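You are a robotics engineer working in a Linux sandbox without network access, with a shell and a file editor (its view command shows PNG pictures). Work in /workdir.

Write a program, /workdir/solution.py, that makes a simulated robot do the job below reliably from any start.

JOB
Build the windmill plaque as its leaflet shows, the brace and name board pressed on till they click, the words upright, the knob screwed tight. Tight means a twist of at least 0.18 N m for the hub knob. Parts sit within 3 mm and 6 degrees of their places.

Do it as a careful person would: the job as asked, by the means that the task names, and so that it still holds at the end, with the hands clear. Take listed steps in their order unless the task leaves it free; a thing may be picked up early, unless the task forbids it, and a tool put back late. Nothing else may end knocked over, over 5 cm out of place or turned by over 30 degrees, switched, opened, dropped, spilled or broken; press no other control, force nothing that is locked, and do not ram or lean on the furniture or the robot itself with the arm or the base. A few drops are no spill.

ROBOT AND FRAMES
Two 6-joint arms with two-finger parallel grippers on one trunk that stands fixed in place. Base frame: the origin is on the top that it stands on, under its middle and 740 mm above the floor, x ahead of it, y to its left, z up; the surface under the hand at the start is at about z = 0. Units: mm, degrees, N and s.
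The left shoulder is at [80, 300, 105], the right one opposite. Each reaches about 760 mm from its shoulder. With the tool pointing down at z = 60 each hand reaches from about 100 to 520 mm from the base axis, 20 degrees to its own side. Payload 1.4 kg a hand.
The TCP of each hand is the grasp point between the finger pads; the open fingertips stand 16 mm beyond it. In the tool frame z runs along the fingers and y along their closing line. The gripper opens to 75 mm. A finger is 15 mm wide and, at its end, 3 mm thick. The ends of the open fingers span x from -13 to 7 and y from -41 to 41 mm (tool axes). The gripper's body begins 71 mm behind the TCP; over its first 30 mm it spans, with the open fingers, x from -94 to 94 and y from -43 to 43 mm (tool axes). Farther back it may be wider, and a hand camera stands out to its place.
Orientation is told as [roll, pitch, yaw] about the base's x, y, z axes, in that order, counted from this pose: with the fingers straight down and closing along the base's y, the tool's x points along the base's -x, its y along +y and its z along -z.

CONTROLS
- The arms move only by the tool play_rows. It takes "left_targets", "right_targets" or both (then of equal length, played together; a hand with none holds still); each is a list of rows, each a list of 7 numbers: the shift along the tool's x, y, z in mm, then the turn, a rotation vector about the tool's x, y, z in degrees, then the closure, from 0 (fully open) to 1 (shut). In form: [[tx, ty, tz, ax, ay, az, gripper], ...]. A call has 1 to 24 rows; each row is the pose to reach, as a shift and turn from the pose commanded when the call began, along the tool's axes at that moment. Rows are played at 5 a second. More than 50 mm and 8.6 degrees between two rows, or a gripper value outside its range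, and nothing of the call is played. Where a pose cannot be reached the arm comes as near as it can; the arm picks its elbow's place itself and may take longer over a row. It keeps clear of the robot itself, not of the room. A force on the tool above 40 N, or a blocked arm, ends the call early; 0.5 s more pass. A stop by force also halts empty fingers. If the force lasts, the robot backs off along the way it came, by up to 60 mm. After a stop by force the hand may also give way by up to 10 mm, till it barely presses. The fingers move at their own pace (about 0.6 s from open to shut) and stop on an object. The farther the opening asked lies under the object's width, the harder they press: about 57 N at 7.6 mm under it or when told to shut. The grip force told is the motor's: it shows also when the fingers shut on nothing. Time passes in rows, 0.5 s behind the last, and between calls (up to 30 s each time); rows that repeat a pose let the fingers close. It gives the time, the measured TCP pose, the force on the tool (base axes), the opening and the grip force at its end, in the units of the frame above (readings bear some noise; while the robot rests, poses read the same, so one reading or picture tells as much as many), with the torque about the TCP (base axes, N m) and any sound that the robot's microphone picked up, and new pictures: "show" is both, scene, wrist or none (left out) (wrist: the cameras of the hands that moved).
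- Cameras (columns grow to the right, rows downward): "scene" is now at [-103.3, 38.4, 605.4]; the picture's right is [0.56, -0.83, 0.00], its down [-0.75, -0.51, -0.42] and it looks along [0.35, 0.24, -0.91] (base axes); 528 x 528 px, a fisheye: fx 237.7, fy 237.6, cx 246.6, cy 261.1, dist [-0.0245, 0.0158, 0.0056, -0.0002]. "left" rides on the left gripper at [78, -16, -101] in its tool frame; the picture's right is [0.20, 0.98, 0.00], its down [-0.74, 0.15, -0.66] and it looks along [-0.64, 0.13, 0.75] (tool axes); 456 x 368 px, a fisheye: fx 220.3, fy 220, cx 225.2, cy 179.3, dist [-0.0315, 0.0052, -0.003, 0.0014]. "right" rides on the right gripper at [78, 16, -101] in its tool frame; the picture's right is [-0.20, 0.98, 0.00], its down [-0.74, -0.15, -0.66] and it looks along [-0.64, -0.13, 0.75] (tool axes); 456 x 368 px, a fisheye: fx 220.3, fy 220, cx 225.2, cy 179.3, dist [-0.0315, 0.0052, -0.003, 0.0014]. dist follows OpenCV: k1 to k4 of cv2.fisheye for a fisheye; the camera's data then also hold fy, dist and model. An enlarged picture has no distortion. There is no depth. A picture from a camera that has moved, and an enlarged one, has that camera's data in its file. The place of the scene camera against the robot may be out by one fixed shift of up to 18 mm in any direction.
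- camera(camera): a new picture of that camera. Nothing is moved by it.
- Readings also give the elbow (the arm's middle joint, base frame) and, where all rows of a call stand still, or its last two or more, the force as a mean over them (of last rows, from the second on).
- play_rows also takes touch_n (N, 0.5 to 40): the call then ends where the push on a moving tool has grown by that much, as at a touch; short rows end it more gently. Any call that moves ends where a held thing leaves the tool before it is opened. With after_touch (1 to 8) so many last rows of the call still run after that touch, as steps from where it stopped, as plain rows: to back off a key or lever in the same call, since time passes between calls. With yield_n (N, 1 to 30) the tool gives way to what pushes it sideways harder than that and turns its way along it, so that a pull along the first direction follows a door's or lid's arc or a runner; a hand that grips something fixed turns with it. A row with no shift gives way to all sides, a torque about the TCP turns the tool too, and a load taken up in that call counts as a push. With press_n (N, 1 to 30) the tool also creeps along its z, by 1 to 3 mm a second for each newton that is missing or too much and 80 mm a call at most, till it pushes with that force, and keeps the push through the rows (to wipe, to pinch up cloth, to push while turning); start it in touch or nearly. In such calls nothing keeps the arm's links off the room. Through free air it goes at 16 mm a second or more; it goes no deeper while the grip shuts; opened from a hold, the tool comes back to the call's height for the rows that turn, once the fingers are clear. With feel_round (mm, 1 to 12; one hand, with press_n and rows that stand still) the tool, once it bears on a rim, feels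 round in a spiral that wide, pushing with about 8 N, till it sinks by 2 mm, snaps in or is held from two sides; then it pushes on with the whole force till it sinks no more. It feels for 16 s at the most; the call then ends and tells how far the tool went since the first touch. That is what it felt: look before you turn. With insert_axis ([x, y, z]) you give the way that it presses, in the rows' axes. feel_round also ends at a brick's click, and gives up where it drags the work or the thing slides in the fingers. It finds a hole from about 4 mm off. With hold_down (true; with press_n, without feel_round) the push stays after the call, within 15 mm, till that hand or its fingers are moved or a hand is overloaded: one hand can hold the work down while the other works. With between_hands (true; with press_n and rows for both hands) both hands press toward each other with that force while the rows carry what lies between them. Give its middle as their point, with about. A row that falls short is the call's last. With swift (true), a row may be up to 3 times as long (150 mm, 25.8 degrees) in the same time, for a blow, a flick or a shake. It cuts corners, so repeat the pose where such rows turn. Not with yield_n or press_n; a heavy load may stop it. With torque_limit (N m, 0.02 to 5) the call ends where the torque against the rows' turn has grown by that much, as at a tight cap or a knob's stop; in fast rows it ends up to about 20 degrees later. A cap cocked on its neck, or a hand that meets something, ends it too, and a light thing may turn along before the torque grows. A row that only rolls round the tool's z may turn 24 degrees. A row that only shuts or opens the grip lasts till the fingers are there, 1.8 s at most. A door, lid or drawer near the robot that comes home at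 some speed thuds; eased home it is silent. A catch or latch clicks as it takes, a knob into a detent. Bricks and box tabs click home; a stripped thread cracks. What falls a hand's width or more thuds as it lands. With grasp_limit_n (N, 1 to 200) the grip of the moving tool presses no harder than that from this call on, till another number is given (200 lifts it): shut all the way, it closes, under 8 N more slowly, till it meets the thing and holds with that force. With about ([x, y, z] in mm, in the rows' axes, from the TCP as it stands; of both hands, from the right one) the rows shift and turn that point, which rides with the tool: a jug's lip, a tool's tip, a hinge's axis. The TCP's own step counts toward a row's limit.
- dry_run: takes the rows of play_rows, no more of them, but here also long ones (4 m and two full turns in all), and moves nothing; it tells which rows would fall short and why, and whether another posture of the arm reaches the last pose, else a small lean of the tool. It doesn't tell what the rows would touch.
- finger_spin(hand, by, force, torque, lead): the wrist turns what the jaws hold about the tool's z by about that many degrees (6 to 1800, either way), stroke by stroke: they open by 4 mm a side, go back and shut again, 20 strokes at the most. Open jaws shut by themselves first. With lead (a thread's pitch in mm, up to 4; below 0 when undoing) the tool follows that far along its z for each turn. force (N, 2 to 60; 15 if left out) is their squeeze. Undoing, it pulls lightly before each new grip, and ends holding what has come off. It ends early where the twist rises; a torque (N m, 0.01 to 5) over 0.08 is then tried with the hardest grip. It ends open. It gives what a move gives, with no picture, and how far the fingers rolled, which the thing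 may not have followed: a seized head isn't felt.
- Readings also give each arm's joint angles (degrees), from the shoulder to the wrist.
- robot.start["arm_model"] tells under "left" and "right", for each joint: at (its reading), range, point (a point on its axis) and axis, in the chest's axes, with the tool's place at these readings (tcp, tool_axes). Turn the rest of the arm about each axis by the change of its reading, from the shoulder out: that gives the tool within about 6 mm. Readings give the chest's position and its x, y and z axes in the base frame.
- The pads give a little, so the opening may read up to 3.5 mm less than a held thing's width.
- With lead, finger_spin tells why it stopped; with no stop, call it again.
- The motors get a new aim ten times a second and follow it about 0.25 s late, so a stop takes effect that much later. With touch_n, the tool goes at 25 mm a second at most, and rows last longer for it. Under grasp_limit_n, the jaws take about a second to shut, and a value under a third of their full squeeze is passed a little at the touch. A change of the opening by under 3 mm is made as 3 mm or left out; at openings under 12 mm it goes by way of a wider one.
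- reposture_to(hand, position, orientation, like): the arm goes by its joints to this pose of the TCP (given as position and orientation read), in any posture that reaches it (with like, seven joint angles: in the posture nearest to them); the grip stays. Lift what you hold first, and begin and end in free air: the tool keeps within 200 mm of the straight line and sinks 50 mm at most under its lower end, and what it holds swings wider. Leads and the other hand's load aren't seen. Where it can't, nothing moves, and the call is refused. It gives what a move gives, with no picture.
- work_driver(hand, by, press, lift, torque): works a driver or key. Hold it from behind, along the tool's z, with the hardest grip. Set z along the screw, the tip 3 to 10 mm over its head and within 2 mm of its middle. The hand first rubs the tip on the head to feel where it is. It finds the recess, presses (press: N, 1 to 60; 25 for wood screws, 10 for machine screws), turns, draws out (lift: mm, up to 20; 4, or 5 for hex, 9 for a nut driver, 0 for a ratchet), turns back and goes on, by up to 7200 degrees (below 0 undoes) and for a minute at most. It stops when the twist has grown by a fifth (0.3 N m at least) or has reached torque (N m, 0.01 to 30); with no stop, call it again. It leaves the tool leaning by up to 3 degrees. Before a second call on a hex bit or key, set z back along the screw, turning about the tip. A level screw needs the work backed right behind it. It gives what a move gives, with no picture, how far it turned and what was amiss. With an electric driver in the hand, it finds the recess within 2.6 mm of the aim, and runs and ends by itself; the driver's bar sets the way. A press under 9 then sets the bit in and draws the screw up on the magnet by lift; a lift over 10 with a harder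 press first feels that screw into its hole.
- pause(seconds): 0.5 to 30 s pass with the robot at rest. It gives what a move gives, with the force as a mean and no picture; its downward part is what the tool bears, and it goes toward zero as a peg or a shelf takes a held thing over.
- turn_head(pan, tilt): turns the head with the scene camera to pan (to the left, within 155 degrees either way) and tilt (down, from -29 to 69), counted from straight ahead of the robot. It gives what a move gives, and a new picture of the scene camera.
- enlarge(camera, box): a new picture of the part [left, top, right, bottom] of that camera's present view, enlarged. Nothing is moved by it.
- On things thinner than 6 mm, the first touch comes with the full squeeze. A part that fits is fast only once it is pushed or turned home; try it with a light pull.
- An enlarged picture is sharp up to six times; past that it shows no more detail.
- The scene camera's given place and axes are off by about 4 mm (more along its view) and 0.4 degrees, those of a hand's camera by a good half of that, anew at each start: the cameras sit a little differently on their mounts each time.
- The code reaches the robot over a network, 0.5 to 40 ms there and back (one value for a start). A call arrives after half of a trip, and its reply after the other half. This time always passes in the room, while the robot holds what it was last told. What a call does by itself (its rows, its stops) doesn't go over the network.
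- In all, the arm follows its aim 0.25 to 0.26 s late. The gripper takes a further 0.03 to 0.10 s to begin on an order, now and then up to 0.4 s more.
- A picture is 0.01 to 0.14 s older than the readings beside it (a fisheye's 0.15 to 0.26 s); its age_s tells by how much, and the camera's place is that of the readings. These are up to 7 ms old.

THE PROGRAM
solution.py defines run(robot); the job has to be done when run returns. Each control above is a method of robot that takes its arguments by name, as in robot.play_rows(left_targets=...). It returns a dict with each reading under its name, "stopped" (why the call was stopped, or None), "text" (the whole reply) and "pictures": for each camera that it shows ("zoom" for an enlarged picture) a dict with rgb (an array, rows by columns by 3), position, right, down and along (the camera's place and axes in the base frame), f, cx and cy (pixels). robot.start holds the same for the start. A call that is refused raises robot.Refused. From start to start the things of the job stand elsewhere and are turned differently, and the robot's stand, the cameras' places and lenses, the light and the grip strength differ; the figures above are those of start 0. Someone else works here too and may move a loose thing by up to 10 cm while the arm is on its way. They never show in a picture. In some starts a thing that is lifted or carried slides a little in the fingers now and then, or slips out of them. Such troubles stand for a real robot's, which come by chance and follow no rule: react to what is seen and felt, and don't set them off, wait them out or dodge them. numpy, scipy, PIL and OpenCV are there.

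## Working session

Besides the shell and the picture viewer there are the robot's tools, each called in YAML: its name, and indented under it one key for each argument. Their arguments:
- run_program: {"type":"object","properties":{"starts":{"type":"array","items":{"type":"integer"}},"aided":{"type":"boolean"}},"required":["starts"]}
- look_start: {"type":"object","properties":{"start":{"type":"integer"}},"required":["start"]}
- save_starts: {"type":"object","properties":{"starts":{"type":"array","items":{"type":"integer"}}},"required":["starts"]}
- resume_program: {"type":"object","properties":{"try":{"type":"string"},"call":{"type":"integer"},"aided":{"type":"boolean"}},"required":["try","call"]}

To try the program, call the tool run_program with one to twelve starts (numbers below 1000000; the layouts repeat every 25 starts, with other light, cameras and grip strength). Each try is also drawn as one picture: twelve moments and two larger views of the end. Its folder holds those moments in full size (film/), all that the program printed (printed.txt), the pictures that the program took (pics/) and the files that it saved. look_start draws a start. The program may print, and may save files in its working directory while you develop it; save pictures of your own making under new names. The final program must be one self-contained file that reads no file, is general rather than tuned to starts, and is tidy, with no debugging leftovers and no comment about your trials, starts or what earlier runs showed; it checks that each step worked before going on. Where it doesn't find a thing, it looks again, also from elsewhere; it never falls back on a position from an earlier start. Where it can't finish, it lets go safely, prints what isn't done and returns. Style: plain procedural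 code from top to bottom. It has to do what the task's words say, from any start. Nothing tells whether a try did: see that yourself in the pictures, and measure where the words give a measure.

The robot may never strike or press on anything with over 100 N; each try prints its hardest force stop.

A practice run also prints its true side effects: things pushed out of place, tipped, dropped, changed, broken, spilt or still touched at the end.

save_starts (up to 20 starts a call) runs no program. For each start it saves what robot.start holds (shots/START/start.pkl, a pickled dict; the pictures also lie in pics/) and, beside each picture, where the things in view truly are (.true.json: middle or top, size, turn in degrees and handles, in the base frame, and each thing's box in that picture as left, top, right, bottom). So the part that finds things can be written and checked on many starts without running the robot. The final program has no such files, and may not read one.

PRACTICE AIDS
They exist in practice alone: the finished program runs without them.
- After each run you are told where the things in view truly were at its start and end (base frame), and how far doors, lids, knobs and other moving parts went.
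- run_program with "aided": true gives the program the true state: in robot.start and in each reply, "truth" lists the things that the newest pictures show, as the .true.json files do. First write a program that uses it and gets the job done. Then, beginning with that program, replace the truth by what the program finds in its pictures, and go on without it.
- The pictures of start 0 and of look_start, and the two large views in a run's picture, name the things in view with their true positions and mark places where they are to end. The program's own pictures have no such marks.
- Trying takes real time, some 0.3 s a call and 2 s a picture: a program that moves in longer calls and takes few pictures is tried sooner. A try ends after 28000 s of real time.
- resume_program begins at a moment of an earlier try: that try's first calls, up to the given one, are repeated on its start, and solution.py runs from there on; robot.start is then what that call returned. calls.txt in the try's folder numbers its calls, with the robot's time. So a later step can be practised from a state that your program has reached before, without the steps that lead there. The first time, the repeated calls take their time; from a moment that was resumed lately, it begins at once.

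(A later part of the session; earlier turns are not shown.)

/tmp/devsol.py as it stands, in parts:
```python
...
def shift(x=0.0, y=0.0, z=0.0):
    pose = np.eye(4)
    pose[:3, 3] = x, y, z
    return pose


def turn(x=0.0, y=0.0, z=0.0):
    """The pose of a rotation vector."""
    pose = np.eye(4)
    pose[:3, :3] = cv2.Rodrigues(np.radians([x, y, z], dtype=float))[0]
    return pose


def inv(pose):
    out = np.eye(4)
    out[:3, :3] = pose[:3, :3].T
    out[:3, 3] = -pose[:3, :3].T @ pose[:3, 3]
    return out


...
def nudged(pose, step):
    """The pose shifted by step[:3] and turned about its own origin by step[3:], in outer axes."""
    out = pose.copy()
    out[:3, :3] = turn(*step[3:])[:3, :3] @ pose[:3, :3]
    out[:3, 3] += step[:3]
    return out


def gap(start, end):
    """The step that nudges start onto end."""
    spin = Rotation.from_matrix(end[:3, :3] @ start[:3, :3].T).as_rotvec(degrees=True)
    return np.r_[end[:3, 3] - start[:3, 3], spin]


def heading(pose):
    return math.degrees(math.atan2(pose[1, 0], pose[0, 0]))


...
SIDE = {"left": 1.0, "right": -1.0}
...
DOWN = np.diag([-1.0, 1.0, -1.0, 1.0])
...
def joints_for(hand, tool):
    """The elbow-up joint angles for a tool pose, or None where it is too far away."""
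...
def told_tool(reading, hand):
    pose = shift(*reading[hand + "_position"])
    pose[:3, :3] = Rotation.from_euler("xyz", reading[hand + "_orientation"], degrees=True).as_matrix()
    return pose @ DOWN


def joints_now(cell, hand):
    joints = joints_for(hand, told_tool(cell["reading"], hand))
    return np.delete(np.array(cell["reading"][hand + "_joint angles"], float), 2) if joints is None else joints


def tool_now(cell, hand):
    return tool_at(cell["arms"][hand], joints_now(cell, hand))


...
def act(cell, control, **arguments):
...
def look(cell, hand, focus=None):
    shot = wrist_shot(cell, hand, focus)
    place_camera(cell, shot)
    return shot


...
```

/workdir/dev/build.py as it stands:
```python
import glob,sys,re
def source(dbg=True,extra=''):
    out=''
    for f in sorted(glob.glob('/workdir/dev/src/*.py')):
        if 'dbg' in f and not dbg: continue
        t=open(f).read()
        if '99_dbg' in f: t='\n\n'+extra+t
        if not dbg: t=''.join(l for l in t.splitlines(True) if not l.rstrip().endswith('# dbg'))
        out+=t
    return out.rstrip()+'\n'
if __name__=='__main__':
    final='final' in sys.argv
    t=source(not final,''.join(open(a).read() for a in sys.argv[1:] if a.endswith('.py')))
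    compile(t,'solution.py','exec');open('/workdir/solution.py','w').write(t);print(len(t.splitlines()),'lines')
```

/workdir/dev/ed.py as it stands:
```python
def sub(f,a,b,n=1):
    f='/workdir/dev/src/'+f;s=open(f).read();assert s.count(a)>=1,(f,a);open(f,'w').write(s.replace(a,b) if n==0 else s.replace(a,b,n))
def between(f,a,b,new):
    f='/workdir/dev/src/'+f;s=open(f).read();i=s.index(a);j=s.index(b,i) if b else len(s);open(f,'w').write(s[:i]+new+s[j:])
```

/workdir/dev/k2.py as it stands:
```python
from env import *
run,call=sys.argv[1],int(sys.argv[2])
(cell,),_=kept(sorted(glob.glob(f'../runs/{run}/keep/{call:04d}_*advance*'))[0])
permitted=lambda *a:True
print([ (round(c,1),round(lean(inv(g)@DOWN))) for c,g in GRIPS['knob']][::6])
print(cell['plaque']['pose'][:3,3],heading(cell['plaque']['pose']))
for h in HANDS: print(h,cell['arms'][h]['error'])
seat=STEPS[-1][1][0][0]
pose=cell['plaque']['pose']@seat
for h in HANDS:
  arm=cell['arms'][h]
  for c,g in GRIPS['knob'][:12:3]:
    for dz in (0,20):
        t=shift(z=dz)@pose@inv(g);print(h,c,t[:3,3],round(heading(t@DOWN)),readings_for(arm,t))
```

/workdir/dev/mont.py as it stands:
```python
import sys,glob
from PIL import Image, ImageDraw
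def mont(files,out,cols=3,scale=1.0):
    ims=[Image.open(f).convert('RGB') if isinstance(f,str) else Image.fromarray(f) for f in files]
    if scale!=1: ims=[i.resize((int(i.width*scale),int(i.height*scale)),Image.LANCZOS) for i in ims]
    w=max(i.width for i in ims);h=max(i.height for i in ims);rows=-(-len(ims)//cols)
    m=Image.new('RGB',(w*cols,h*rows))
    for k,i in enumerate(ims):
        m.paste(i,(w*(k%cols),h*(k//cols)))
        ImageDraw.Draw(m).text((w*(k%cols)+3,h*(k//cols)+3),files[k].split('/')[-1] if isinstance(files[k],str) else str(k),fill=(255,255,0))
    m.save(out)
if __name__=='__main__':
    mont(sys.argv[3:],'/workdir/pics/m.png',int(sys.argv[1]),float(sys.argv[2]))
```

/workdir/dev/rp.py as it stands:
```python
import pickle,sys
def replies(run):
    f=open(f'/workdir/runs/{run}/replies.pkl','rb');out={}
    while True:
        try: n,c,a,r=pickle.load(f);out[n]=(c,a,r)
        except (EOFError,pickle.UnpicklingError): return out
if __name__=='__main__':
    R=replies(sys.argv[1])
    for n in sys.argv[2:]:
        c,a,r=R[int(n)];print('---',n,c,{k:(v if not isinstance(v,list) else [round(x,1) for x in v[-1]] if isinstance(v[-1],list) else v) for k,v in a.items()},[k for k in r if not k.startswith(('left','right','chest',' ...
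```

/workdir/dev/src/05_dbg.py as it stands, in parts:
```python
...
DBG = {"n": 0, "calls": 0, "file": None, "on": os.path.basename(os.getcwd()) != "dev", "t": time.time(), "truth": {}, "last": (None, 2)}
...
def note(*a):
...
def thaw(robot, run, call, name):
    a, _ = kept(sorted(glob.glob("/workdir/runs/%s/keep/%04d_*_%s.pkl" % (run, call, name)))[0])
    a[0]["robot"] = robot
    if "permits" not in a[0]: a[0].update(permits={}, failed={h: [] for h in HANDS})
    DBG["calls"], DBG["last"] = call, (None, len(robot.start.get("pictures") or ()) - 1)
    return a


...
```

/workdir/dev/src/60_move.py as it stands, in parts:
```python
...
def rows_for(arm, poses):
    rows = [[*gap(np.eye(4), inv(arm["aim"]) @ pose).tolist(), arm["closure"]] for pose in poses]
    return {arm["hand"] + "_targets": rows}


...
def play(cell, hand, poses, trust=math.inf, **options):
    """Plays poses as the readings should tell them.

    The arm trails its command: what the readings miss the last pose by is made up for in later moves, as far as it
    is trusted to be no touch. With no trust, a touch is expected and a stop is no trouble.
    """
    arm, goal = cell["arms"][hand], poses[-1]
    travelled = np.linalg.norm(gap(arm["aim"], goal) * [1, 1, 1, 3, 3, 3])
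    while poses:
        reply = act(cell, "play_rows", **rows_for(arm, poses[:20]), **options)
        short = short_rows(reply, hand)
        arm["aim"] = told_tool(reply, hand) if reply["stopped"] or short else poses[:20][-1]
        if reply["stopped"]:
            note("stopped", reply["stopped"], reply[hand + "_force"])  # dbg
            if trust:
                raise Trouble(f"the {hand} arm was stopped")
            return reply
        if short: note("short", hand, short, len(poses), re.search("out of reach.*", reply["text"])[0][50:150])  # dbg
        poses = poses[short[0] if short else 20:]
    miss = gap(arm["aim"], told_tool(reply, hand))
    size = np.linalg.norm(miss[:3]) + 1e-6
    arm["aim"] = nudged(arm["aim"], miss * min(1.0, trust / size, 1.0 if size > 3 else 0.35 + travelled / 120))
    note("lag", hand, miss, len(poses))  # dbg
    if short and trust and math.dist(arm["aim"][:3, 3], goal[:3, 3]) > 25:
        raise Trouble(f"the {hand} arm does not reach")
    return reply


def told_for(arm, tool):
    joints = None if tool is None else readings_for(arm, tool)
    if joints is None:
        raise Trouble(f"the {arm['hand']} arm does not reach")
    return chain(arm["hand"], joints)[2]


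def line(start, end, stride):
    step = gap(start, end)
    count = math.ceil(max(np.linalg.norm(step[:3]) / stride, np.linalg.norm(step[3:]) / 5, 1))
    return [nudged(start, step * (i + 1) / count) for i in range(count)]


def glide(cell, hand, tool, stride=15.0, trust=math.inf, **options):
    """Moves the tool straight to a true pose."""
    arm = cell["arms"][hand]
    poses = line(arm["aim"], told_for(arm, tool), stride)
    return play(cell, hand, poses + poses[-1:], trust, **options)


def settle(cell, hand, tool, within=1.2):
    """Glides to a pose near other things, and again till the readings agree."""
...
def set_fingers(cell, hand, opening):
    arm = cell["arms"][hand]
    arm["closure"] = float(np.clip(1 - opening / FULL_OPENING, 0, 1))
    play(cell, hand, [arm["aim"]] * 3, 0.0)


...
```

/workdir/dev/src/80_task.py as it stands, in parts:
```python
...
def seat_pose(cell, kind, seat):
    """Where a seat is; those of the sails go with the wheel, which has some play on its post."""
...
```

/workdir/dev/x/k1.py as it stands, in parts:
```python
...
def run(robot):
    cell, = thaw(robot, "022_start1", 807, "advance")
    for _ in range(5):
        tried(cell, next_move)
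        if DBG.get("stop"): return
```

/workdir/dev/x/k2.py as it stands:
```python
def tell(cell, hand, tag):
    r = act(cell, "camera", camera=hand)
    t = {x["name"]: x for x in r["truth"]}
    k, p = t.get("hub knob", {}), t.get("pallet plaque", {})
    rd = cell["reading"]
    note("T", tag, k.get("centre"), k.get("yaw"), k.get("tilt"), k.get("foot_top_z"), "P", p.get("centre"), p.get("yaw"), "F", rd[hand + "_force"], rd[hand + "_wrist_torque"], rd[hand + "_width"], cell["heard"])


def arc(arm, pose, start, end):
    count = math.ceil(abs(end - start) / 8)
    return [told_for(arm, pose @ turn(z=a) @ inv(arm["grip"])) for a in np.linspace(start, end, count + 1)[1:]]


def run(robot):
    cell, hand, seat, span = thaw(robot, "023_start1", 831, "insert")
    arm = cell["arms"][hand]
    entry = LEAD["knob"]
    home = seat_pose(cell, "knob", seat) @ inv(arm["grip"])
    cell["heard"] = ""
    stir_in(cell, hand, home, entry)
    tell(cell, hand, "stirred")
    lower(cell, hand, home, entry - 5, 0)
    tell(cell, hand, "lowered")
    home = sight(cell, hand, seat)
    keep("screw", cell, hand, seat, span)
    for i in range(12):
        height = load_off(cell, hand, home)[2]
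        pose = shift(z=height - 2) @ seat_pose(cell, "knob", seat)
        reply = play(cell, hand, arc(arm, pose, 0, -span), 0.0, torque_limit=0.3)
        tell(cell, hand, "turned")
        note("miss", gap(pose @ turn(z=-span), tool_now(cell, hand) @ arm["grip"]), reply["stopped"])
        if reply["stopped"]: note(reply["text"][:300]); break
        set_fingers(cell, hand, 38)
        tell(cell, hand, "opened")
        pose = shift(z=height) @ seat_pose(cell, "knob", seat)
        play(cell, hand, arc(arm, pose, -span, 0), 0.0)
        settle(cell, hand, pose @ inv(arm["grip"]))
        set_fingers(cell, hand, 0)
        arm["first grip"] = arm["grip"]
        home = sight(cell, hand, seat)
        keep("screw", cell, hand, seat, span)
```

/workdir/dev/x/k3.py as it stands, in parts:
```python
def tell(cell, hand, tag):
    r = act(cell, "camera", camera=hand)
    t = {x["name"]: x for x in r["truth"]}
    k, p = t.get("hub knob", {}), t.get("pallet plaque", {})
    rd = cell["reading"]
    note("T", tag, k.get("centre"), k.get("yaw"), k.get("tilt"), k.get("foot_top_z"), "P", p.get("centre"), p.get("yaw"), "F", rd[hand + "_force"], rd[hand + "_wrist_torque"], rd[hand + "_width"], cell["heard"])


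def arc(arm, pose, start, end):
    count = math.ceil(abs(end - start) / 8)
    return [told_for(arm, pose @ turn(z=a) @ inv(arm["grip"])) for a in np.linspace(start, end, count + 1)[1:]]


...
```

resume_program:
  try: "024_start1"
  call: 951
  aided: true

```text
start 1: the program ran to its end; ended at 1061 s after 53 calls; force stops 0; side effects: none; picture: runs/025_start1/film.png
truly, at the start (base frame, mm): pallet plaque middle [340.0, -20.0, 52.0], turned -90.0 degrees; tower leg middle [430.0, 181.0, 15.0], turned -1.0 degrees; tower leg middle [430.0, 135.0, 15.0], turned 1.0 degrees; slotted wheel middle [477.0, 385.0, 17.0], turned 150.0 degrees; red windmill sail middle [201.0, -196.0, 19.0], turned 1.0 degrees; silver windmill sail middle [479.0, -220.0, 19.0], turned -85.0 degrees; red windmill sail middle [221.0, -350.0, 19.0], turned -87.0 degrees; silver windmill sail middle [307.0, -220.0, 19.0], turned -89.0 degrees; red windmill sail middle [307.0, -350.0, 19.0], turned -91.0 degrees; silver windmill sail middle [258.0, -444.0, 19.0], turned 179.0 degrees; red windmill sail middle [393.0, -220.0, 19.0], turned -95.0 degrees; silver windmill sail middle [409.0, -366.0, 19.0], turned 3.0 degrees; white hub cover middle [216.0, 358.0, 15.0], turned -103.0 degrees; tower brace middle [305.0, 175.0, 15.0], turned -86.0 degrees; red name board middle [290.0, 320.0, 15.0], turned -93.0 degrees; hub knob middle [167.0, 156.0, 20.0], turned -110.0 degrees
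truly, at the end (base frame, mm): pallet plaque middle [339.0, -19.0, 52.0], turned -90.0 degrees; tower leg middle [271.0, 12.0, 31.0], turned -15.0 degrees; tower leg middle [271.0, -51.0, 31.0], turned 15.0 degrees; slotted wheel middle [378.0, -20.0, 63.0], turned 90.0 degrees; red windmill sail middle [379.0, -79.0, 69.0], turned -88.0 degrees; silver windmill sail middle [336.0, 22.0, 69.0], turned 135.0 degrees; red windmill sail middle [437.0, -20.0, 69.0], turned 0.0 degrees; silver windmill sail middle [420.0, -61.0, 69.0], turned -43.0 degrees; red windmill sail middle [377.0, 39.0, 69.0], turned 92.0 degrees; silver windmill sail middle [335.0, -61.0, 69.0], turned -136.0 degrees; red windmill sail middle [318.0, -20.0, 69.0], turned 180.0 degrees; silver windmill sail middle [421.0, 21.0, 69.0], turned 44.0 degrees; white hub cover middle [378.0, -20.0, 77.0], turned -104.0 degrees; tower brace middle [261.0, -19.0, 43.0], turned -90.0 degrees; red name board middle [213.0, -19.0, 43.0], turned -90.0 degrees; hub knob middle [379.0, -19.0, 98.0], turned 5.0 degrees
CRASH
```

```bash
cd /workdir/dev; ./lg 025_start1 0 2000 | grep -v "load knob" | tail -40; grep "stopped\|text" ../runs/025_start1/log.txt | cut -c1-600
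```

```text
[953] T turned [379.0, -19.0, 99.0] -144.00 0 [84.0, 115.0] P [339.0, -19.0, 52.0] -90.00 F [3.8, 2.1, 3.4] [-0.02, -0.14, 0.06] 26.60
[953] miss [2.07 -2.26 1.4 -0.67 -0.24 0.47] None
[959] off seat [0.17 0.43 1.43 0.34 0.1 0.05]
[961] T turned [379.0, -19.0, 99.0] 102.00 0 [84.0, 114.0] P [339.0, -19.0, 52.0] -90.00 F [4.9, 3.4, 4.8] [-0.19, -0.08, 0.02] 27.00
[961] miss [2.34 -2.13 1.45 -0.75 -0.28 0.55] None
[968] off seat [0.21 0.45 1.11 0.29 0.07 -0.11]
[970] T turned [379.0, -19.0, 99.0] -13.00 0 [84.0, 114.0] P [339.0, -19.0, 52.0] -90.00 F [7.3, 6.1, 3.8] [0.0, -0.01, 0.05] 27.00
[970] miss [1.91 -1.49 1.8 -0.63 -0.37 0.53] None
[977] off seat [0.06 -0.24 1.65 0.31 0.06 -0.12]
[979] T turned [379.0, -19.0, 99.0] -126.00 0 [84.0, 114.0] P [339.0, -19.0, 52.0] -90.00 F [-4.7, -5.5, -0.2] [-0.21, -0.01, 0.11] 27.00
[979] miss [1.53 -1.99 0.93 -0.76 -0.36 0.53] None
[986] off seat [0.25 -0.29 1.35 0.63 -0.27 -0.06]
[988] T turned [379.0, -19.0, 98.0] 119.00 0 [83.0, 113.0] P [339.0, -19.0, 52.0] -90.00 F [5.4, 4.0, 4.3] [-0.24, 0.1, 0.04] 26.60
[988] miss [1.17 -1.15 1.48 -0.66 -0.06 0.53] None
[990] short right [13] 15 w 13 (row 13: joint 4 at its end (1 is at the shoulder); short by 3.0 mm and 8.0 degrees)
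[995] short right [1] 2 w 1 (row 1: joint 4 at its end (1 is at the shoulder); short by 3.0 mm and 1.0 degrees)
[999] off seat [0.3 -0.32 1.03 0.9 -0.27 0.1 ]
[1001] T turned [379.0, -19.0, 98.0] 5.00 0 [83.0, 113.0] P [339.0, -19.0, 52.0] -90.00 F [6.9, 6.0, 7.0] [-0.38, 0.17, 0.08] 26.60
[1001] miss [1.71 -1.48 1.47 -0.45 -0.73 0.43] None
[1003] short right [12] 15 w 12 (row 12: joint 4 at its end (1 is at the shoulder); short by 3.0 mm and 4.0 degrees)
[1003] CRASH Traceback (most recent call last): | File "solution.py", line 2220, in run | plain_run(robot) | ~~~~~~~~~^^^^^^^ | File "solution.py", line 2207, in run | play(cell, hand, arc(arm, pose, miss[5] - 
```

```bash
cd /workdir/dev; . ./rc; cat > j4.py <<'E'
from env import *
from rp import replies
R={}
for run,hi in (('022_start1',807),('023_start1',831),('024_start1',951),('025_start1',9999)):
    R.update({n:v for n,v in replies(run).items() if n<=hi})
h='right';cmd=shift(398.5,298*SIDE[h],133)@DOWN
for n,(c,a,r) in sorted(R.items()):
    if c=='play_rows' and h+'_targets' in a:
        row=np.array(a[h+'_targets'][-1][:6]);cmd=cmd@nudged(np.eye(4),row)
        jr=np.delete(np.array(r[h+'_joint angles']),2);jc=joints_for(h,cmd)
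        if n>935 or n%40==0 or 'out of' in r['text']: print(n,len(a[h+'_targets']),jr,None if jc is None else np.round(jc-jr,1),np.round(gap(told_tool(r,h),cmd),1),'SHORT'*('out of' in r['text']),r['stopped'] or '')
E
python3 j4.py | cut -c1-160; grep CRASH ../runs/025_start1/log.txt | cut -c600-1000
```

```text
280 3 [37.8 42.7 55.3 73.7 98.9 39.1] [ 0.2 -0.4  0.1  0.3 -0.1 -0. ] [-1.5  0.5  2.6  0.  -0.   0.2]  
400 12 [ 27.7  -3.6 121.8  74.1  86.4  27.6] [-0.3  0.5 -0.5  0.2 -0.  -0.5] [ 2.1 -0.1  0.6  0.1  0.2  0.1]  
440 4 [ 14.5 -16.7 139.1  56.9  79.6 106.3] [-0.1 -0.3 -0.4  0.7  0.1 -0.2] [-0.3 -0.6  2.  -0.1  0.1  0.2]  
560 3 [ 8.6 38.  73.1 70.5 91.6 95.1] [ 0.1  0.2 -0.5  0.5  0.2 -0. ] [ 0.   0.2  0.5 -0.3  0.2  0.1]  
600 12 [ 29.1   4.9 109.6  67.1  91.3 -60.3] [ 0.  -0.4  0.8 -0.3  0.1 -0. ] [-1.6 -1.6 -1.4 -0.2 -0.   0.1]  
640 3 [ 40.8  36.6  67.3  77.8  91.4 -94.6] [ 0.1  0.5 -0.7  0.8  0.1 -0.3] [-0.6  0.3 -0.5 -0.4  0.4  0.4]  
880 3 [39.5 37.5 57.7 80.8 97.6 55.6] [ 0.   0.1 -0.3  0.3 -0.2  0.2] [-1.1  0.8  0.9  0.1  0.1 -0.1]  
920 15 [ 42.8  41.7  50.   87.1  83.5 -54.9] [ 0.2 -0.5  0.7 -0.2  0.1 -0.5] [-1.4 -0.3  0.5 -0.1 -0.   0.6]  
936 3 [38.3 38.3 57.  81.1 95.6 54.6] [ 0.2  0.1 -0.7  0.7 -0.   0.2] [-1.   1.   2.4  0.1  0.1 -0.1]  
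938 15 [ 43.5  42.   49.8  87.4  84.7 -54.5] [-0.  -0.1 -0.1  0.2 -0.1 -0.4] [-0.3 -0.2  0.9  0.1  0.1  0.4]  
939 2 [ 43.5  42.   49.8  87.4  84.6 -54.4] [-0.  -0.1 -0.1  0.2 -0.  -0.5] [-0.3 -0.5  0.6 -0.   0.1  0.4]  
940 3 [ 43.4  42.2  49.4  87.6  84.7 -54.6] [ 0.1 -0.3  0.3  0.  -0.1 -0.3] [-1.  -0.5  0.6  0.1  0.1  0.3]  
943 15 [38.3 38.9 55.2 82.2 95.9 54.2] [ 0.1 -0.2  0.4  0.1 -0.7  0.5] [-2.9  1.3 -0.3  0.4  0.6 -0.4]  
945 3 [38.3 38.8 55.6 82.1 95.7 54.5] [ 0.1 -0.1  0.   0.2 -0.5  0.2] [-1.8  1.   0.6  0.3  0.3 -0.1]  
947 15 [ 43.4  42.1  49.7  87.3  84.8 -54.6] [ 0.2  0.3 -0.8  0.9  0.1 -0.1] [-1.5  0.5  1.5 -0.3  0.2  0.3]  
948 2 [ 43.4  42.   49.9  87.3  84.8 -54.6] [ 0.2  0.4 -1.   0.9  0.1 -0.1] [-1.2  0.6  1.3 -0.2  0.2  0.3]  
949 3 [ 43.5  42.   49.9  87.3  84.9 -54.6] [ 0.1  0.4 -1.   0.9 -0.  -0.1] [-1.1  0.5  1.1 -0.3  0.3  0.3]  
952 15 [38.2 39.5 54.3 83.2 95.7 54.4] [ 0.2 -0.5  0.9 -0.5 -0.7  0.4] [-3.   2.  -0.5  0.6  0.4 -0.1]  
954 3 [38.2 39.5 54.2 83.2 95.8 54.3] [ 0.2 -0.5  1.  -0.5 -0.8  0.5] [-3.2  2.3 -0.5  0.7  0.4 -0.2]  
955 15 [ 43.7  42.4  49.1  87.8  85.1 -54.4] [ 0.   0.3 -0.6  0.7  0.  -0.2] [-1.  -0.1  1.1 -0.2  0.2  0.3]  
956 2 [ 43.6  42.4  49.3  87.8  85.1 -54.4] [ 0.1  0.3 -0.8  0.7  0.  -0.2] [-0.5  0.2  2.2 -0.2  0.   0.3]  
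957 3 [ 43.6  42.5  49.3  87.7  85.1 -54.4] [ 0.1  0.2 -0.8  0.8  0.  -0.2] [-1.   0.2  2.3 -0.2  0.1  0.4]  
960 15 [38.2 39.8 54.  83.4 95.7 54.5] [ 0.2 -0.5  1.  -0.5 -0.8  0.4] [-3.1  1.9 -0.1  0.6  0.4 -0.2]  
962 3 [38.2 39.8 54.  83.4 95.8 54.4] [ 0.2 -0.5  1.  -0.5 -0.9  0.5] [-3.4  2.2 -0.1  0.8  0.5 -0.3]  
963 15 [ 43.9  42.3  49.9  87.3  85.4 -54. ] [-0.1  0.3 -1.1  1.1  0.  -0.4] [ 0.1 -0.8  2.4 -0.2  0.1  0.3]  
964 2 [ 43.8  42.3  50.   87.3  85.4 -54. ] [ 0.   0.3 -1.2  1.1  0.  -0.4] [ 0.2 -0.3  2.9 -0.2  0.   0.4]  
965 2 [ 43.8  42.2  49.9  87.4  85.4 -54.1] [ 0.   0.5 -1.4  1.1  0.1 -0.4] [ 0.5 -0.1  2.5 -0.2  0.1  0.4]  
966 3 [ 43.7  42.5  49.3  87.7  85.5 -54. ] [ 0.1  0.2 -0.8  0.8 -0.  -0.5] [-1.   0.2  2.1 -0.1  0.2  0.5]  
969 15 [38.1 39.9 53.9 83.5 95.5 54.5] [ 0.  -0.1  0.2  0.1 -0.7  0.1] [-1.9  1.1  0.3  0.5  0.4 -0.2]  
971 3 [38.  40.  53.7 83.6 95.  54.6] [ 0.1 -0.2  0.4 -0.  -0.2  0. ] [-1.9  0.6  0.3  0.1  0.1  0.1]  
972 15 [ 43.7  42.8  49.1  87.9  85.9 -54.3] [ 0.1  0.1 -0.9  0.8 -0.  -0.1] [-0.9  0.3  2.7  0.1  0.1  0.2]  
973 2 [ 43.7  42.7  49.1  87.9  85.9 -54.3] [ 0.1  0.2 -0.9  0.8 -0.  -0.1] [-1.3  0.4  2.3 -0.1  0.2  0.3]  
974 2 [ 43.7  42.6  49.1  87.9  85.9 -54.3] [ 0.2  0.2 -0.7  0.8 -0.1 -0. ] [-1.5  0.4  2.  -0.   0.2  0.3]  
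975 3 [ 43.8  42.6  49.1  88.   85.8 -54.2] [ 0.1  0.2 -0.7  0.7  0.  -0.1] [-0.4  0.4  1.6 -0.   0.1  0.3]  
978 15 [38.2 40.1 53.7 83.9 95.2 54.4] [ 0.1 -0.2  0.1  0.  -0.8  0.3] [-2.3  1.9  1.2  0.7  0.5 -0.2]  
980 3 [38.3 40.1 53.7 83.9 95.4 54.4] [-0.  -0.2  0.1  0.  -1.   0.3] [-2.7  2.4  1.2  0.8  0.7 -0.2]  
981 15 [ 43.9  42.2  50.   87.6  86.2 -54.1] [ 0.2  0.9 -2.2  1.6 -0.1 -0.2] [ 0.2  1.6  3.  -0.1  0.2  0.4]  
982 2 [ 43.9  42.2  50.   87.6  86.1 -54.1] [ 0.2  0.9 -2.2  1.6  0.  -0.2] [ 0.3  1.5  3.2 -0.1  0.2  0.4]  
983 2 [ 44.   42.2  49.7  87.7  86.1 -54.1] [ 0.1  1.2 -2.5  1.8 -0.  -0.3] [ 0.2  1.1  2.5 -0.2  0.3  0.3]  
984 3 [ 44.   42.2  49.7  87.6  86.2 -54.1] [ 0.1  1.2 -2.5  1.9 -0.1 -0.3] [-0.2  0.9  2.5 -0.3  0.5  0.4]  
987 15 [38.1 40.8 52.3 85.  94.6 54.2] [ 0.  -0.1  0.1  0.  -0.6  0.4] [-1.4  1.7  1.   0.5  0.3 -0.2]  
989 3 [38.1 40.8 52.3 85.  94.7 54.2] [ 0.  -0.1  0.1  0.  -0.7  0.4] [-1.6  2.1  1.1  0.6  0.3 -0.3]  
990 15 [ 43.2  44.3  46.4  87.7  87.7 -32. ] [  1.1  -0.3  -0.2   2.5  -1.2 -22.1] [ 1.8  0.4  3.3  0.1  1.3 23.2] SHORT 
991 2 [ 44.1  42.2  50.   87.7  86.5 -54. ] [  0.8  -0.1  -0.7   3.4  -0.4 -22.5] [ 2.7  2.5  4.  -0.2  1.3 23.2]  
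992 2 [ 44.1  42.2  50.   87.7  86.5 -54. ] [  0.8  -0.1  -0.7   3.4  -0.4 -22.5] [ 2.8  2.5  4.1 -0.2  1.3 23.3]  
993 2 [ 44.1  42.2  50.   87.7  86.5 -54. ] [  0.9   0.1  -1.2   3.7  -0.3 -22.4] [ 3.   3.   4.4 -0.2  1.4 23.3]  
994 2 [ 44.1  42.2  50.   87.7  86.5 -54. ] [  0.9   0.4  -1.8   4.   -0.3 -22.4] [ 3.1  3.6  4.7 -0.3  1.4 23.3]  
995 2 [ 44.1  42.2  50.   87.7  86.5 -54. ] [  1.    0.7  -2.4   4.4  -0.2 -22.3] [ 3.4  4.1  4.9 -0.4  1.4 23.3] SHORT 
996 1 [ 44.1  42.4  49.6  87.7  86.5 -54. ] [  1.1   1.5  -3.7   5.4  -0.1 -22.2] [ 2.8  5.4  5.1 -0.7  1.5 23.4]  
997 3 [ 44.1  42.4  49.4  87.8  86.5 -54.2] [  1.1   1.5  -3.5   5.3  -0.1 -22. ] [ 2.8  4.8  5.  -0.9  1.6 23.2]  
1000 15 [37.9 40.3 53.2 84.2 94.5 54.2] [  1.4   6.9 -12.5   6.3  -2.  -21.5] [-0.3  5.1  3.6 -0.2  2.3 22.9]  
1002 3 [37.9 40.6 53.1 84.3 93.8 54.1] [  1.4   6.6 -12.4   6.2  -1.3 -21.4] [ 0.7  3.9  5.3 -0.4  1.6 22.9]  
1003 15 [ 43.   45.3  45.   88.2  87.8 -28.5] [  2.5  -1.    0.2   5.4  -0.9 -47.5] [ 3.9  3.7  7.2 -0.5  2.6 50. ] SHORT 
```

```bash
cd /workdir/dev; . ./rc; python3 - <<'E'
from ed import *
sub('60_move.py','''    while poses:
        reply = act(cell, "play_rows", **rows_for(arm, poses[:20]), **options)''','''    for _ in range(len(poses) // 20 + 6):
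        reply = act(cell, "play_rows", **rows_for(arm, poses[:20]), **options)''')
sub('60_move.py','''        poses = poses[short[0] if short else 20:]
''','''        poses = poses[short[0] if short else 20:]
        if not poses:
            break
        poses[:1] = line(arm["aim"], poses[0], 35.0)
''')
sub('60_move.py','if short and trust and math.dist','if (short or poses) and trust and math.dist')
s=open('x/k2.py').read()
s=s[:s.index('def run')]+'''def run(robot):
    cell, hand, seat, span = thaw(robot, "025_start1", 999, "screw")
    arm = cell["arms"][hand]
    grip = thaw(robot, "023_start1", 831, "insert")[0]["arms"][hand]["first grip"]
    DBG["calls"] = 999
    arm["grip"] = grip
    cell["heard"] = ""
    limits = [0.2, 0.3, 0.45, 0.6, 0.8]
    at = 0
    for i in range(8):
        set_fingers(cell, hand, 38)
        tell(cell, hand, "opened")
        pose = shift(z=0.5) @ seat_pose(cell, "knob", seat)
        if at: play(cell, hand, arc(arm, pose, at, 0), 0.0)
        glide(cell, hand, pose @ inv(grip))
        look(cell, hand)
        pose = shift(z=0.5) @ seat_pose(cell, "knob", seat)
        settle(cell, hand, pose @ inv(grip))
        set_fingers(cell, hand, 0)
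        tell(cell, hand, "shut")
        pose = shift(z=-1.5) @ seat_pose(cell, "knob", seat)
        poses = [told_for(arm, pose @ turn(z=a) @ inv(grip)) for a in np.linspace(0, -span, 40)[1:]]
        reply = play(cell, hand, poses, 0.0, torque_limit=limits[0])
        tell(cell, hand, "turned")
        at = heading(inv(pose) @ tool_now(cell, hand) @ grip)
        note("at", at, reply["stopped"], limits[0])
        if reply["stopped"]:
            note([l for l in reply["text"].splitlines() if not l.startswith(("left", "chest", "head"))])
            limits.pop(0)
            if not limits: break
    set_fingers(cell, hand, 38)
    tell(cell, hand, "opened")
'''
open('x/k4.py','w').write(s)
E
cd ..; python3 dev/build.py dev/x/k4.py
```

```text
2233 lines
```

resume_program:
  try: "025_start1"
  call: 999
  aided: true

```text
start 1: the program ran to its end; ended at 1087 s after 25 calls; force stops 0; side effects: none; picture: runs/026_start1/film.png
truly, at the start (base frame, mm): pallet plaque middle [340.0, -20.0, 52.0], turned -90.0 degrees; tower leg middle [430.0, 181.0, 15.0], turned -1.0 degrees; tower leg middle [430.0, 135.0, 15.0], turned 1.0 degrees; slotted wheel middle [477.0, 385.0, 17.0], turned 150.0 degrees; red windmill sail middle [201.0, -196.0, 19.0], turned 1.0 degrees; silver windmill sail middle [479.0, -220.0, 19.0], turned -85.0 degrees; red windmill sail middle [221.0, -350.0, 19.0], turned -87.0 degrees; silver windmill sail middle [307.0, -220.0, 19.0], turned -89.0 degrees; red windmill sail middle [307.0, -350.0, 19.0], turned -91.0 degrees; silver windmill sail middle [258.0, -444.0, 19.0], turned 179.0 degrees; red windmill sail middle [393.0, -220.0, 19.0], turned -95.0 degrees; silver windmill sail middle [409.0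, -366.0, 19.0], turned 3.0 degrees; white hub cover middle [216.0, 358.0, 15.0], turned -103.0 degrees; tower brace middle [305.0, 175.0, 15.0], turned -86.0 degrees; red name board middle [290.0, 320.0, 15.0], turned -93.0 degrees; hub knob middle [167.0, 156.0, 20.0], turned -110.0 degrees
truly, at the end (base frame, mm): pallet plaque middle [338.0, -19.0, 52.0], turned -90.0 degrees; tower leg middle [271.0, 12.0, 31.0], turned -15.0 degrees; tower leg middle [271.0, -51.0, 31.0], turned 15.0 degrees; slotted wheel middle [378.0, -19.0, 63.0], turned 87.0 degrees; red windmill sail middle [376.0, -78.0, 70.0], turned -92.0 degrees; silver windmill sail middle [338.0, 24.0, 69.0], turned 133.0 degrees; red windmill sail middle [437.0, -22.0, 69.0], turned -2.0 degrees; silver windmill sail middle [419.0, -62.0, 69.0], turned -46.0 degrees; red windmill sail middle [381.0, 40.0, 70.0], turned 88.0 degrees; silver windmill sail middle [334.0, -59.0, 69.0], turned -139.0 degrees; red windmill sail middle [318.0, -17.0, 69.0], turned 178.0 degrees; silver windmill sail middle [422.0, 20.0, 69.0], turned 42.0 degrees; white hub cover middle [378.0, -19.0, 77.0], turned -110.0 degrees; tower brace middle [260.0, -19.0, 43.0], turned -90.0 degrees; red name board middle [212.0, -19.0, 43.0], turned -90.0 degrees; hub knob middle [378.0, -19.0, 98.0], turned -109.0 degrees
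CRASH
```

```bash
cd /workdir/dev; ./lg 026_start1 0 2000 | grep -v "load knob\|t: " | tail -50; grep "t: " ../runs/026_start1/log.txt | cut -c1-700 | head -2
```

```text
[1001] T opened [379.0, -19.0, 98.0] 119.00 0 [83.0, 113.0] P [339.0, -19.0, 52.0] -90.00 F [3.8, 3.3, 1.0] [-0.01, 0.0, 0.03] 37.60
[1007] T shut [379.0, -19.0, 98.0] 119.00 0 [83.0, 113.0] P [339.0, -19.0, 52.0] -90.00 F [1.1, 0.7, -0.1] [-0.04, 0.01, 0.02] 26.60
[1010] T turned [378.0, -19.0, 98.0] 5.00 0 [83.0, 113.0] P [338.0, -19.0, 52.0] -90.00 F [6.2, 5.7, 5.7] [-0.31, 0.15, 0.08] 26.60
[1010] at -114.43 None 0.20
[1012] T opened [378.0, -19.0, 98.0] 5.00 0 [83.0, 113.0] P [338.0, -19.0, 52.0] -90.00 F [-1.8, -2.5, -1.1] [-0.03, -0.04, 0.03] 37.60
[1018] T shut [378.0, -19.0, 98.0] 5.00 0 [83.0, 113.0] P [338.0, -19.0, 52.0] -90.00 F [3.4, 3.2, 1.8] [0.06, -0.15, -0.03] 26.60
[1021] T turned [378.0, -19.0, 98.0] -109.00 0 [83.0, 113.0] P [338.0, -19.0, 52.0] -90.00 F [3.3, 3.1, 4.5] [-0.13, 0.14, 0.12] 26.60
[1021] at -113.66 None 0.20
[1023] T opened [378.0, -19.0, 98.0] -109.00 0 [83.0, 113.0] P [338.0, -19.0, 52.0] -90.00 F [3.0, 1.6, 0.5] [-0.02, 0.02, 0.03] 37.60
```

View /workdir/runs/026_start1/film.png

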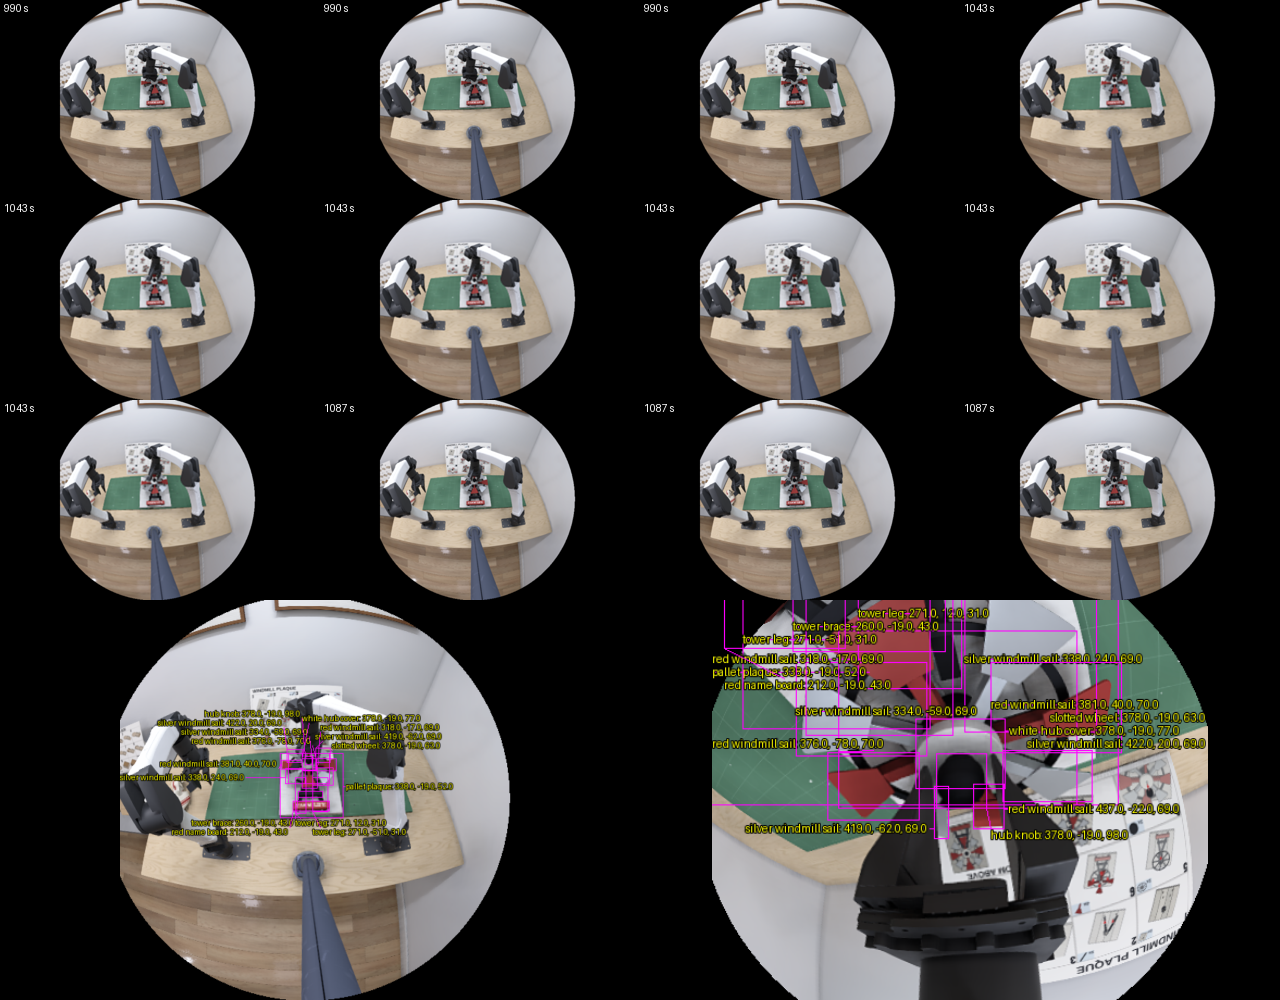

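```bash
cd /workdir/dev; . ./rc; python3 - <<'E'
s=open('x/k4.py').read()
s=s.replace('abs(end - start) / 8','abs(end - start) / 6').replace('for i in range(8)','for i in range(10)')
s=s.replace('''p.get("yaw"), "F"''','''p.get("yaw"), "W", t.get("slotted wheel", {}).get("yaw"), t.get("white hub cover", {}).get("yaw"), "F"''')
open('x/k4.py','w').write(s)
E
cd ..; python3 dev/build.py dev/x/k4.py
```

```text
2233 lines
```

resume_program:
  try: "025_start1"
  call: 999
  aided: true

```text
start 1: the program ran to its end; ended at 1163 s after 78 calls; force stops 0; side effects: none; picture: runs/027_start1/film.png
truly, at the start (base frame, mm): pallet plaque middle [340.0, -20.0, 52.0], turned -90.0 degrees; tower leg middle [430.0, 181.0, 15.0], turned -1.0 degrees; tower leg middle [430.0, 135.0, 15.0], turned 1.0 degrees; slotted wheel middle [477.0, 385.0, 17.0], turned 150.0 degrees; red windmill sail middle [201.0, -196.0, 19.0], turned 1.0 degrees; silver windmill sail middle [479.0, -220.0, 19.0], turned -85.0 degrees; red windmill sail middle [221.0, -350.0, 19.0], turned -87.0 degrees; silver windmill sail middle [307.0, -220.0, 19.0], turned -89.0 degrees; red windmill sail middle [307.0, -350.0, 19.0], turned -91.0 degrees; silver windmill sail middle [258.0, -444.0, 19.0], turned 179.0 degrees; red windmill sail middle [393.0, -220.0, 19.0], turned -95.0 degrees; silver windmill sail middle [409.0, -366.0, 19.0], turned 3.0 degrees; white hub cover middle [216.0, 358.0, 15.0], turned -103.0 degrees; tower brace middle [305.0, 175.0, 15.0], turned -86.0 degrees; red name board middle [290.0, 320.0, 15.0], turned -93.0 degrees; hub knob middle [167.0, 156.0, 20.0], turned -110.0 degrees
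truly, at the end (base frame, mm): pallet plaque middle [338.0, -19.0, 52.0], turned -90.0 degrees; tower leg middle [270.0, 13.0, 31.0], turned -15.0 degrees; tower leg middle [270.0, -51.0, 31.0], turned 15.0 degrees; slotted wheel middle [378.0, -19.0, 63.0], turned 85.0 degrees; red windmill sail middle [371.0, -78.0, 69.0], turned -97.0 degrees; silver windmill sail middle [340.0, 27.0, 69.0], turned 130.0 degrees; red windmill sail middle [437.0, -25.0, 69.0], turned -6.0 degrees; silver windmill sail middle [415.0, -65.0, 69.0], turned -50.0 degrees; red windmill sail middle [385.0, 40.0, 69.0], turned 83.0 degrees; silver windmill sail middle [331.0, -57.0, 69.0], turned -141.0 degrees; red windmill sail middle [318.0, -13.0, 69.0], turned 175.0 degrees; silver windmill sail middle [424.0, 18.0, 69.0], turned 39.0 degrees; white hub cover middle [378.0, -19.0, 77.0], turned -124.0 degrees; tower brace middle [260.0, -19.0, 43.0], turned -90.0 degrees; red name board middle [212.0, -19.0, 43.0], turned -90.0 degrees; hub knob middle [378.0, -19.0, 97.0], turned 162.0 degrees
CRASH
```

```bash
cd /workdir/dev; ./lg 027_start1 0 2000 | grep -v "load knob\|'t: " | tail -50; grep "'t: " ../runs/027_start1/log.txt | cut -c1-700 | head -2
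```

```text
[1001] T opened [379.0, -19.0, 98.0] 119.00 0 [83.0, 113.0] P [339.0, -19.0, 52.0] -90.00 W 90.00 -104.00 F [2.7, 1.8, 0.4] [0.01, 0.03, -0.01] 37.60
[1007] T shut [378.0, -19.0, 98.0] 119.00 0 [83.0, 113.0] P [338.0, -19.0, 52.0] -90.00 W 90.00 -104.00 F [-4.7, -3.5, -0.5] [0.2, -0.18, -0.01] 26.60
[1010] T turned [378.0, -19.0, 98.0] 5.00 0 [83.0, 113.0] P [338.0, -19.0, 52.0] -90.00 W 90.00 -104.00 F [-3.4, -3.7, -0.2] [-0.13, 0.14, 0.07] 26.60
[1010] at -114.43 None 0.20
[1012] T opened [378.0, -19.0, 98.0] 5.00 0 [83.0, 113.0] P [338.0, -19.0, 52.0] -90.00 W 90.00 -104.00 F [2.3, 1.7, 0.7] [-0.03, -0.01, 0.04] 37.60
[1019] T shut [378.0, -19.0, 98.0] 5.00 0 [83.0, 113.0] P [338.0, -19.0, 52.0] -90.00 W 90.00 -104.00 F [-2.2, -0.4, -0.4] [-0.08, -0.19, 0.0] 26.60
[1022] T turned [378.0, -19.0, 98.0] -109.00 0 [83.0, 113.0] P [338.0, -19.0, 52.0] -90.00 W 88.00 -109.00 F [5.9, 3.4, 5.7] [-0.04, 0.13, 0.19] 26.60
[1022] at -113.94 None 0.20
[1024] T opened [378.0, -19.0, 98.0] -109.00 0 [83.0, 113.0] P [338.0, -19.0, 52.0] -90.00 W 88.00 -109.00 F [-2.9, -3.3, -1.2] [-0.06, 0.01, 0.06] 37.60
[1030] T shut [378.0, -19.0, 98.0] -109.00 0 [83.0, 113.0] P [338.0, -19.0, 52.0] -90.00 W 88.00 -109.00 F [-2.5, -2.8, 0.6] [-0.01, 0.04, -0.01] 26.60
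[1031] stopped stopped in row 14 (right hand): the torque grew by the amount asked; the commanded pose is now the measured one [1.9, 1.9, 2.0]
[1032] T turned [378.0, -19.0, 98.0] -144.00 0 [83.0, 113.0] P [338.0, -19.0, 52.0] -90.00 W 86.00 -113.00 F [1.9, 1.9, 2.0] [0.04, 0.02, -0.03] 26.60
[1032] at -36.25 stopped in row 14 (right hand): the torque grew by the amount asked; the commanded pose is now the measured one 0.20
[1034] T opened [378.0, -19.0, 98.0] -144.00 0 [83.0, 113.0] P [338.0, -19.0, 52.0] -90.00 W 86.00 -113.00 F [0.4, 0.0, -0.1] [0.01, 0.02, 0.0] 37.60
[1040] T shut [378.0, -19.0, 98.0] -144.00 0 [83.0, 113.0] P [338.0, -19.0, 52.0] -90.00 W 86.00 -113.00 F [4.4, 3.6, 1.8] [-0.15, 0.28, -0.01] 26.60
[1041] stopped stopped in row 9 (right hand): the torque grew by the amount asked; the commanded pose is now the measured one [0.4, -0.4, 0.3]
[1042] T turned [378.0, -19.0, 97.0] -159.00 0 [82.0, 112.0] P [338.0, -19.0, 52.0] -90.00 W 86.00 -115.00 F [0.4, -0.4, 0.3] [-0.1, 0.27, -0.02] 26.60
[1042] at -19.94 stopped in row 9 (right hand): the torque grew by the amount asked; the commanded pose is now the measured one 0.30
[1044] T opened [378.0, -19.0, 97.0] -159.00 0 [82.0, 112.0] P [338.0, -19.0, 52.0] -90.00 W 86.00 -115.00 F [0.3, -0.3, 0.3] [0.03, 0.0, -0.09] 37.60
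[1050] T shut [378.0, -19.0, 97.0] -159.00 0 [82.0, 112.0] P [338.0, -19.0, 52.0] -90.00 W 86.00 -115.00 F [3.1, 1.8, -0.4] [-0.11, 0.24, -0.01] 26.60
[1051] stopped stopped in row 9 (right hand): the torque grew by the amount asked; the commanded pose is now the measured one [6.8, 4.9, 4.4]
[1052] T turned [378.0, -19.0, 97.0] -177.00 0 [82.0, 112.0] P [338.0, -19.0, 52.0] -90.00 W 85.00 -116.00 F [6.8, 4.9, 4.4] [-0.02, 0.08, -0.12] 26.60
[1052] at -19.93 stopped in row 9 (right hand): the torque grew by the amount asked; the commanded pose is now the measured one 0.45
[1054] T opened [378.0, -19.0, 97.0] -177.00 0 [82.0, 112.0] P [338.0, -19.0, 52.0] -90.00 W 86.00 -116.00 F [0.4, 0.1, -0.7] [-0.02, 0.0, 0.01] 37.60
[1060] T shut [378.0, -19.0, 97.0] -176.00 0 [82.0, 112.0] P [338.0, -19.0, 52.0] -90.00 W 86.00 -116.00 F [-1.7, -3.0, -0.7] [-0.03, 0.13, 0.04] 26.60
[1063] T turned [378.0, -19.0, 97.0] 168.00 0 [82.0, 112.0] P [338.0, -19.0, 52.0] -90.00 W 85.00 -121.00 F [-4.5, -5.9, 0.1] [0.18, -0.08, 0.45] 27.00
[1063] at -112.50 None 0.60
[1065] T opened [378.0, -19.0, 97.0] 168.00 0 [82.0, 112.0] P [338.0, -19.0, 52.0] -90.00 W 85.00 -120.00 F [-3.9, -2.7, -1.4] [0.0, -0.05, 0.01] 38.00
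[1071] T shut [378.0, -19.0, 97.0] 168.00 0 [82.0, 112.0] P [338.0, -19.0, 52.0] -90.00 W 85.00 -120.00 F [1.9, 2.2, 2.2] [0.14, -0.22, 0.02] 26.60
[1074] T turned [378.0, -19.0, 97.0] 162.00 0 [82.0, 112.0] P [338.0, -19.0, 52.0] -90.00 W 85.00 -124.00 F [-1.8, -3.3, 0.0] [-0.01, 0.01, 0.4] 26.60
[1074] at -112.07 None 0.60
[1076] T opened [378.0, -19.0, 97.0] 162.00 0 [82.0, 112.0] P [338.0, -19.0, 52.0] -90.00 W 85.00 -124.00 F [-0.6, -0.2, 0.2] [0.01, -0.06, 0.04] 37.60
[1076] CRASH Traceback (most recent call last): | File "solution.py", line 2229, in run | plain_run(robot) | ~~~~~~~~~^^^^^^^ | File "solution.py", line 2203, in run | if at: play(cell, hand, arc(arm, pose, at,
[1032] ['t: 1102.8', 'right_position: [378.4, -24.4, 104.6]', 'right_orientation: [-0.3, -10.2, 62.0]', 'right_force: [1.9, 1.9, 2.0]', 'right_wrist_torque: [0.04, 0.02, -0.03]', 'right_width: 26.6', 'right_grasp_force: 49.7', 'right_joint angles: [41.7, 34.7, 0.0, 62.9, 72.6, 86.8, -20.0]', 'right_elbow: [186.9, -187.0, 321.9]', "right joints allow a turn about the tool's z of: [140.0, -100.0]", 'stopped in row 14 (right hand): the torque grew by the amount asked; the commanded pose is now the measured one']
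[1042] ['t: 1113.3', 'right_position: [378.8, -25.8, 104.2]', 'right_orientation: [0.1, -10.0, 78.2]', 'right_force: [0.4, -0.4, 0.3]', 'right_wrist_torque: [-0.1, 0.27, -0.02]', 'right_width: 26.6', 'right_grasp_force: 49.8', 'right_joint angles: [41.9, 34.9, 0.0, 62.7, 74.4, 84.0, -35.9]', 'right_elbow: [187.0, -186.0, 321.9]', "right joints allow a turn about the tool's z of: [160.0, -80.0]", 'stopped in row 9 (right hand): the torque grew by the amount asked; the commanded pose is now the measured one']
```

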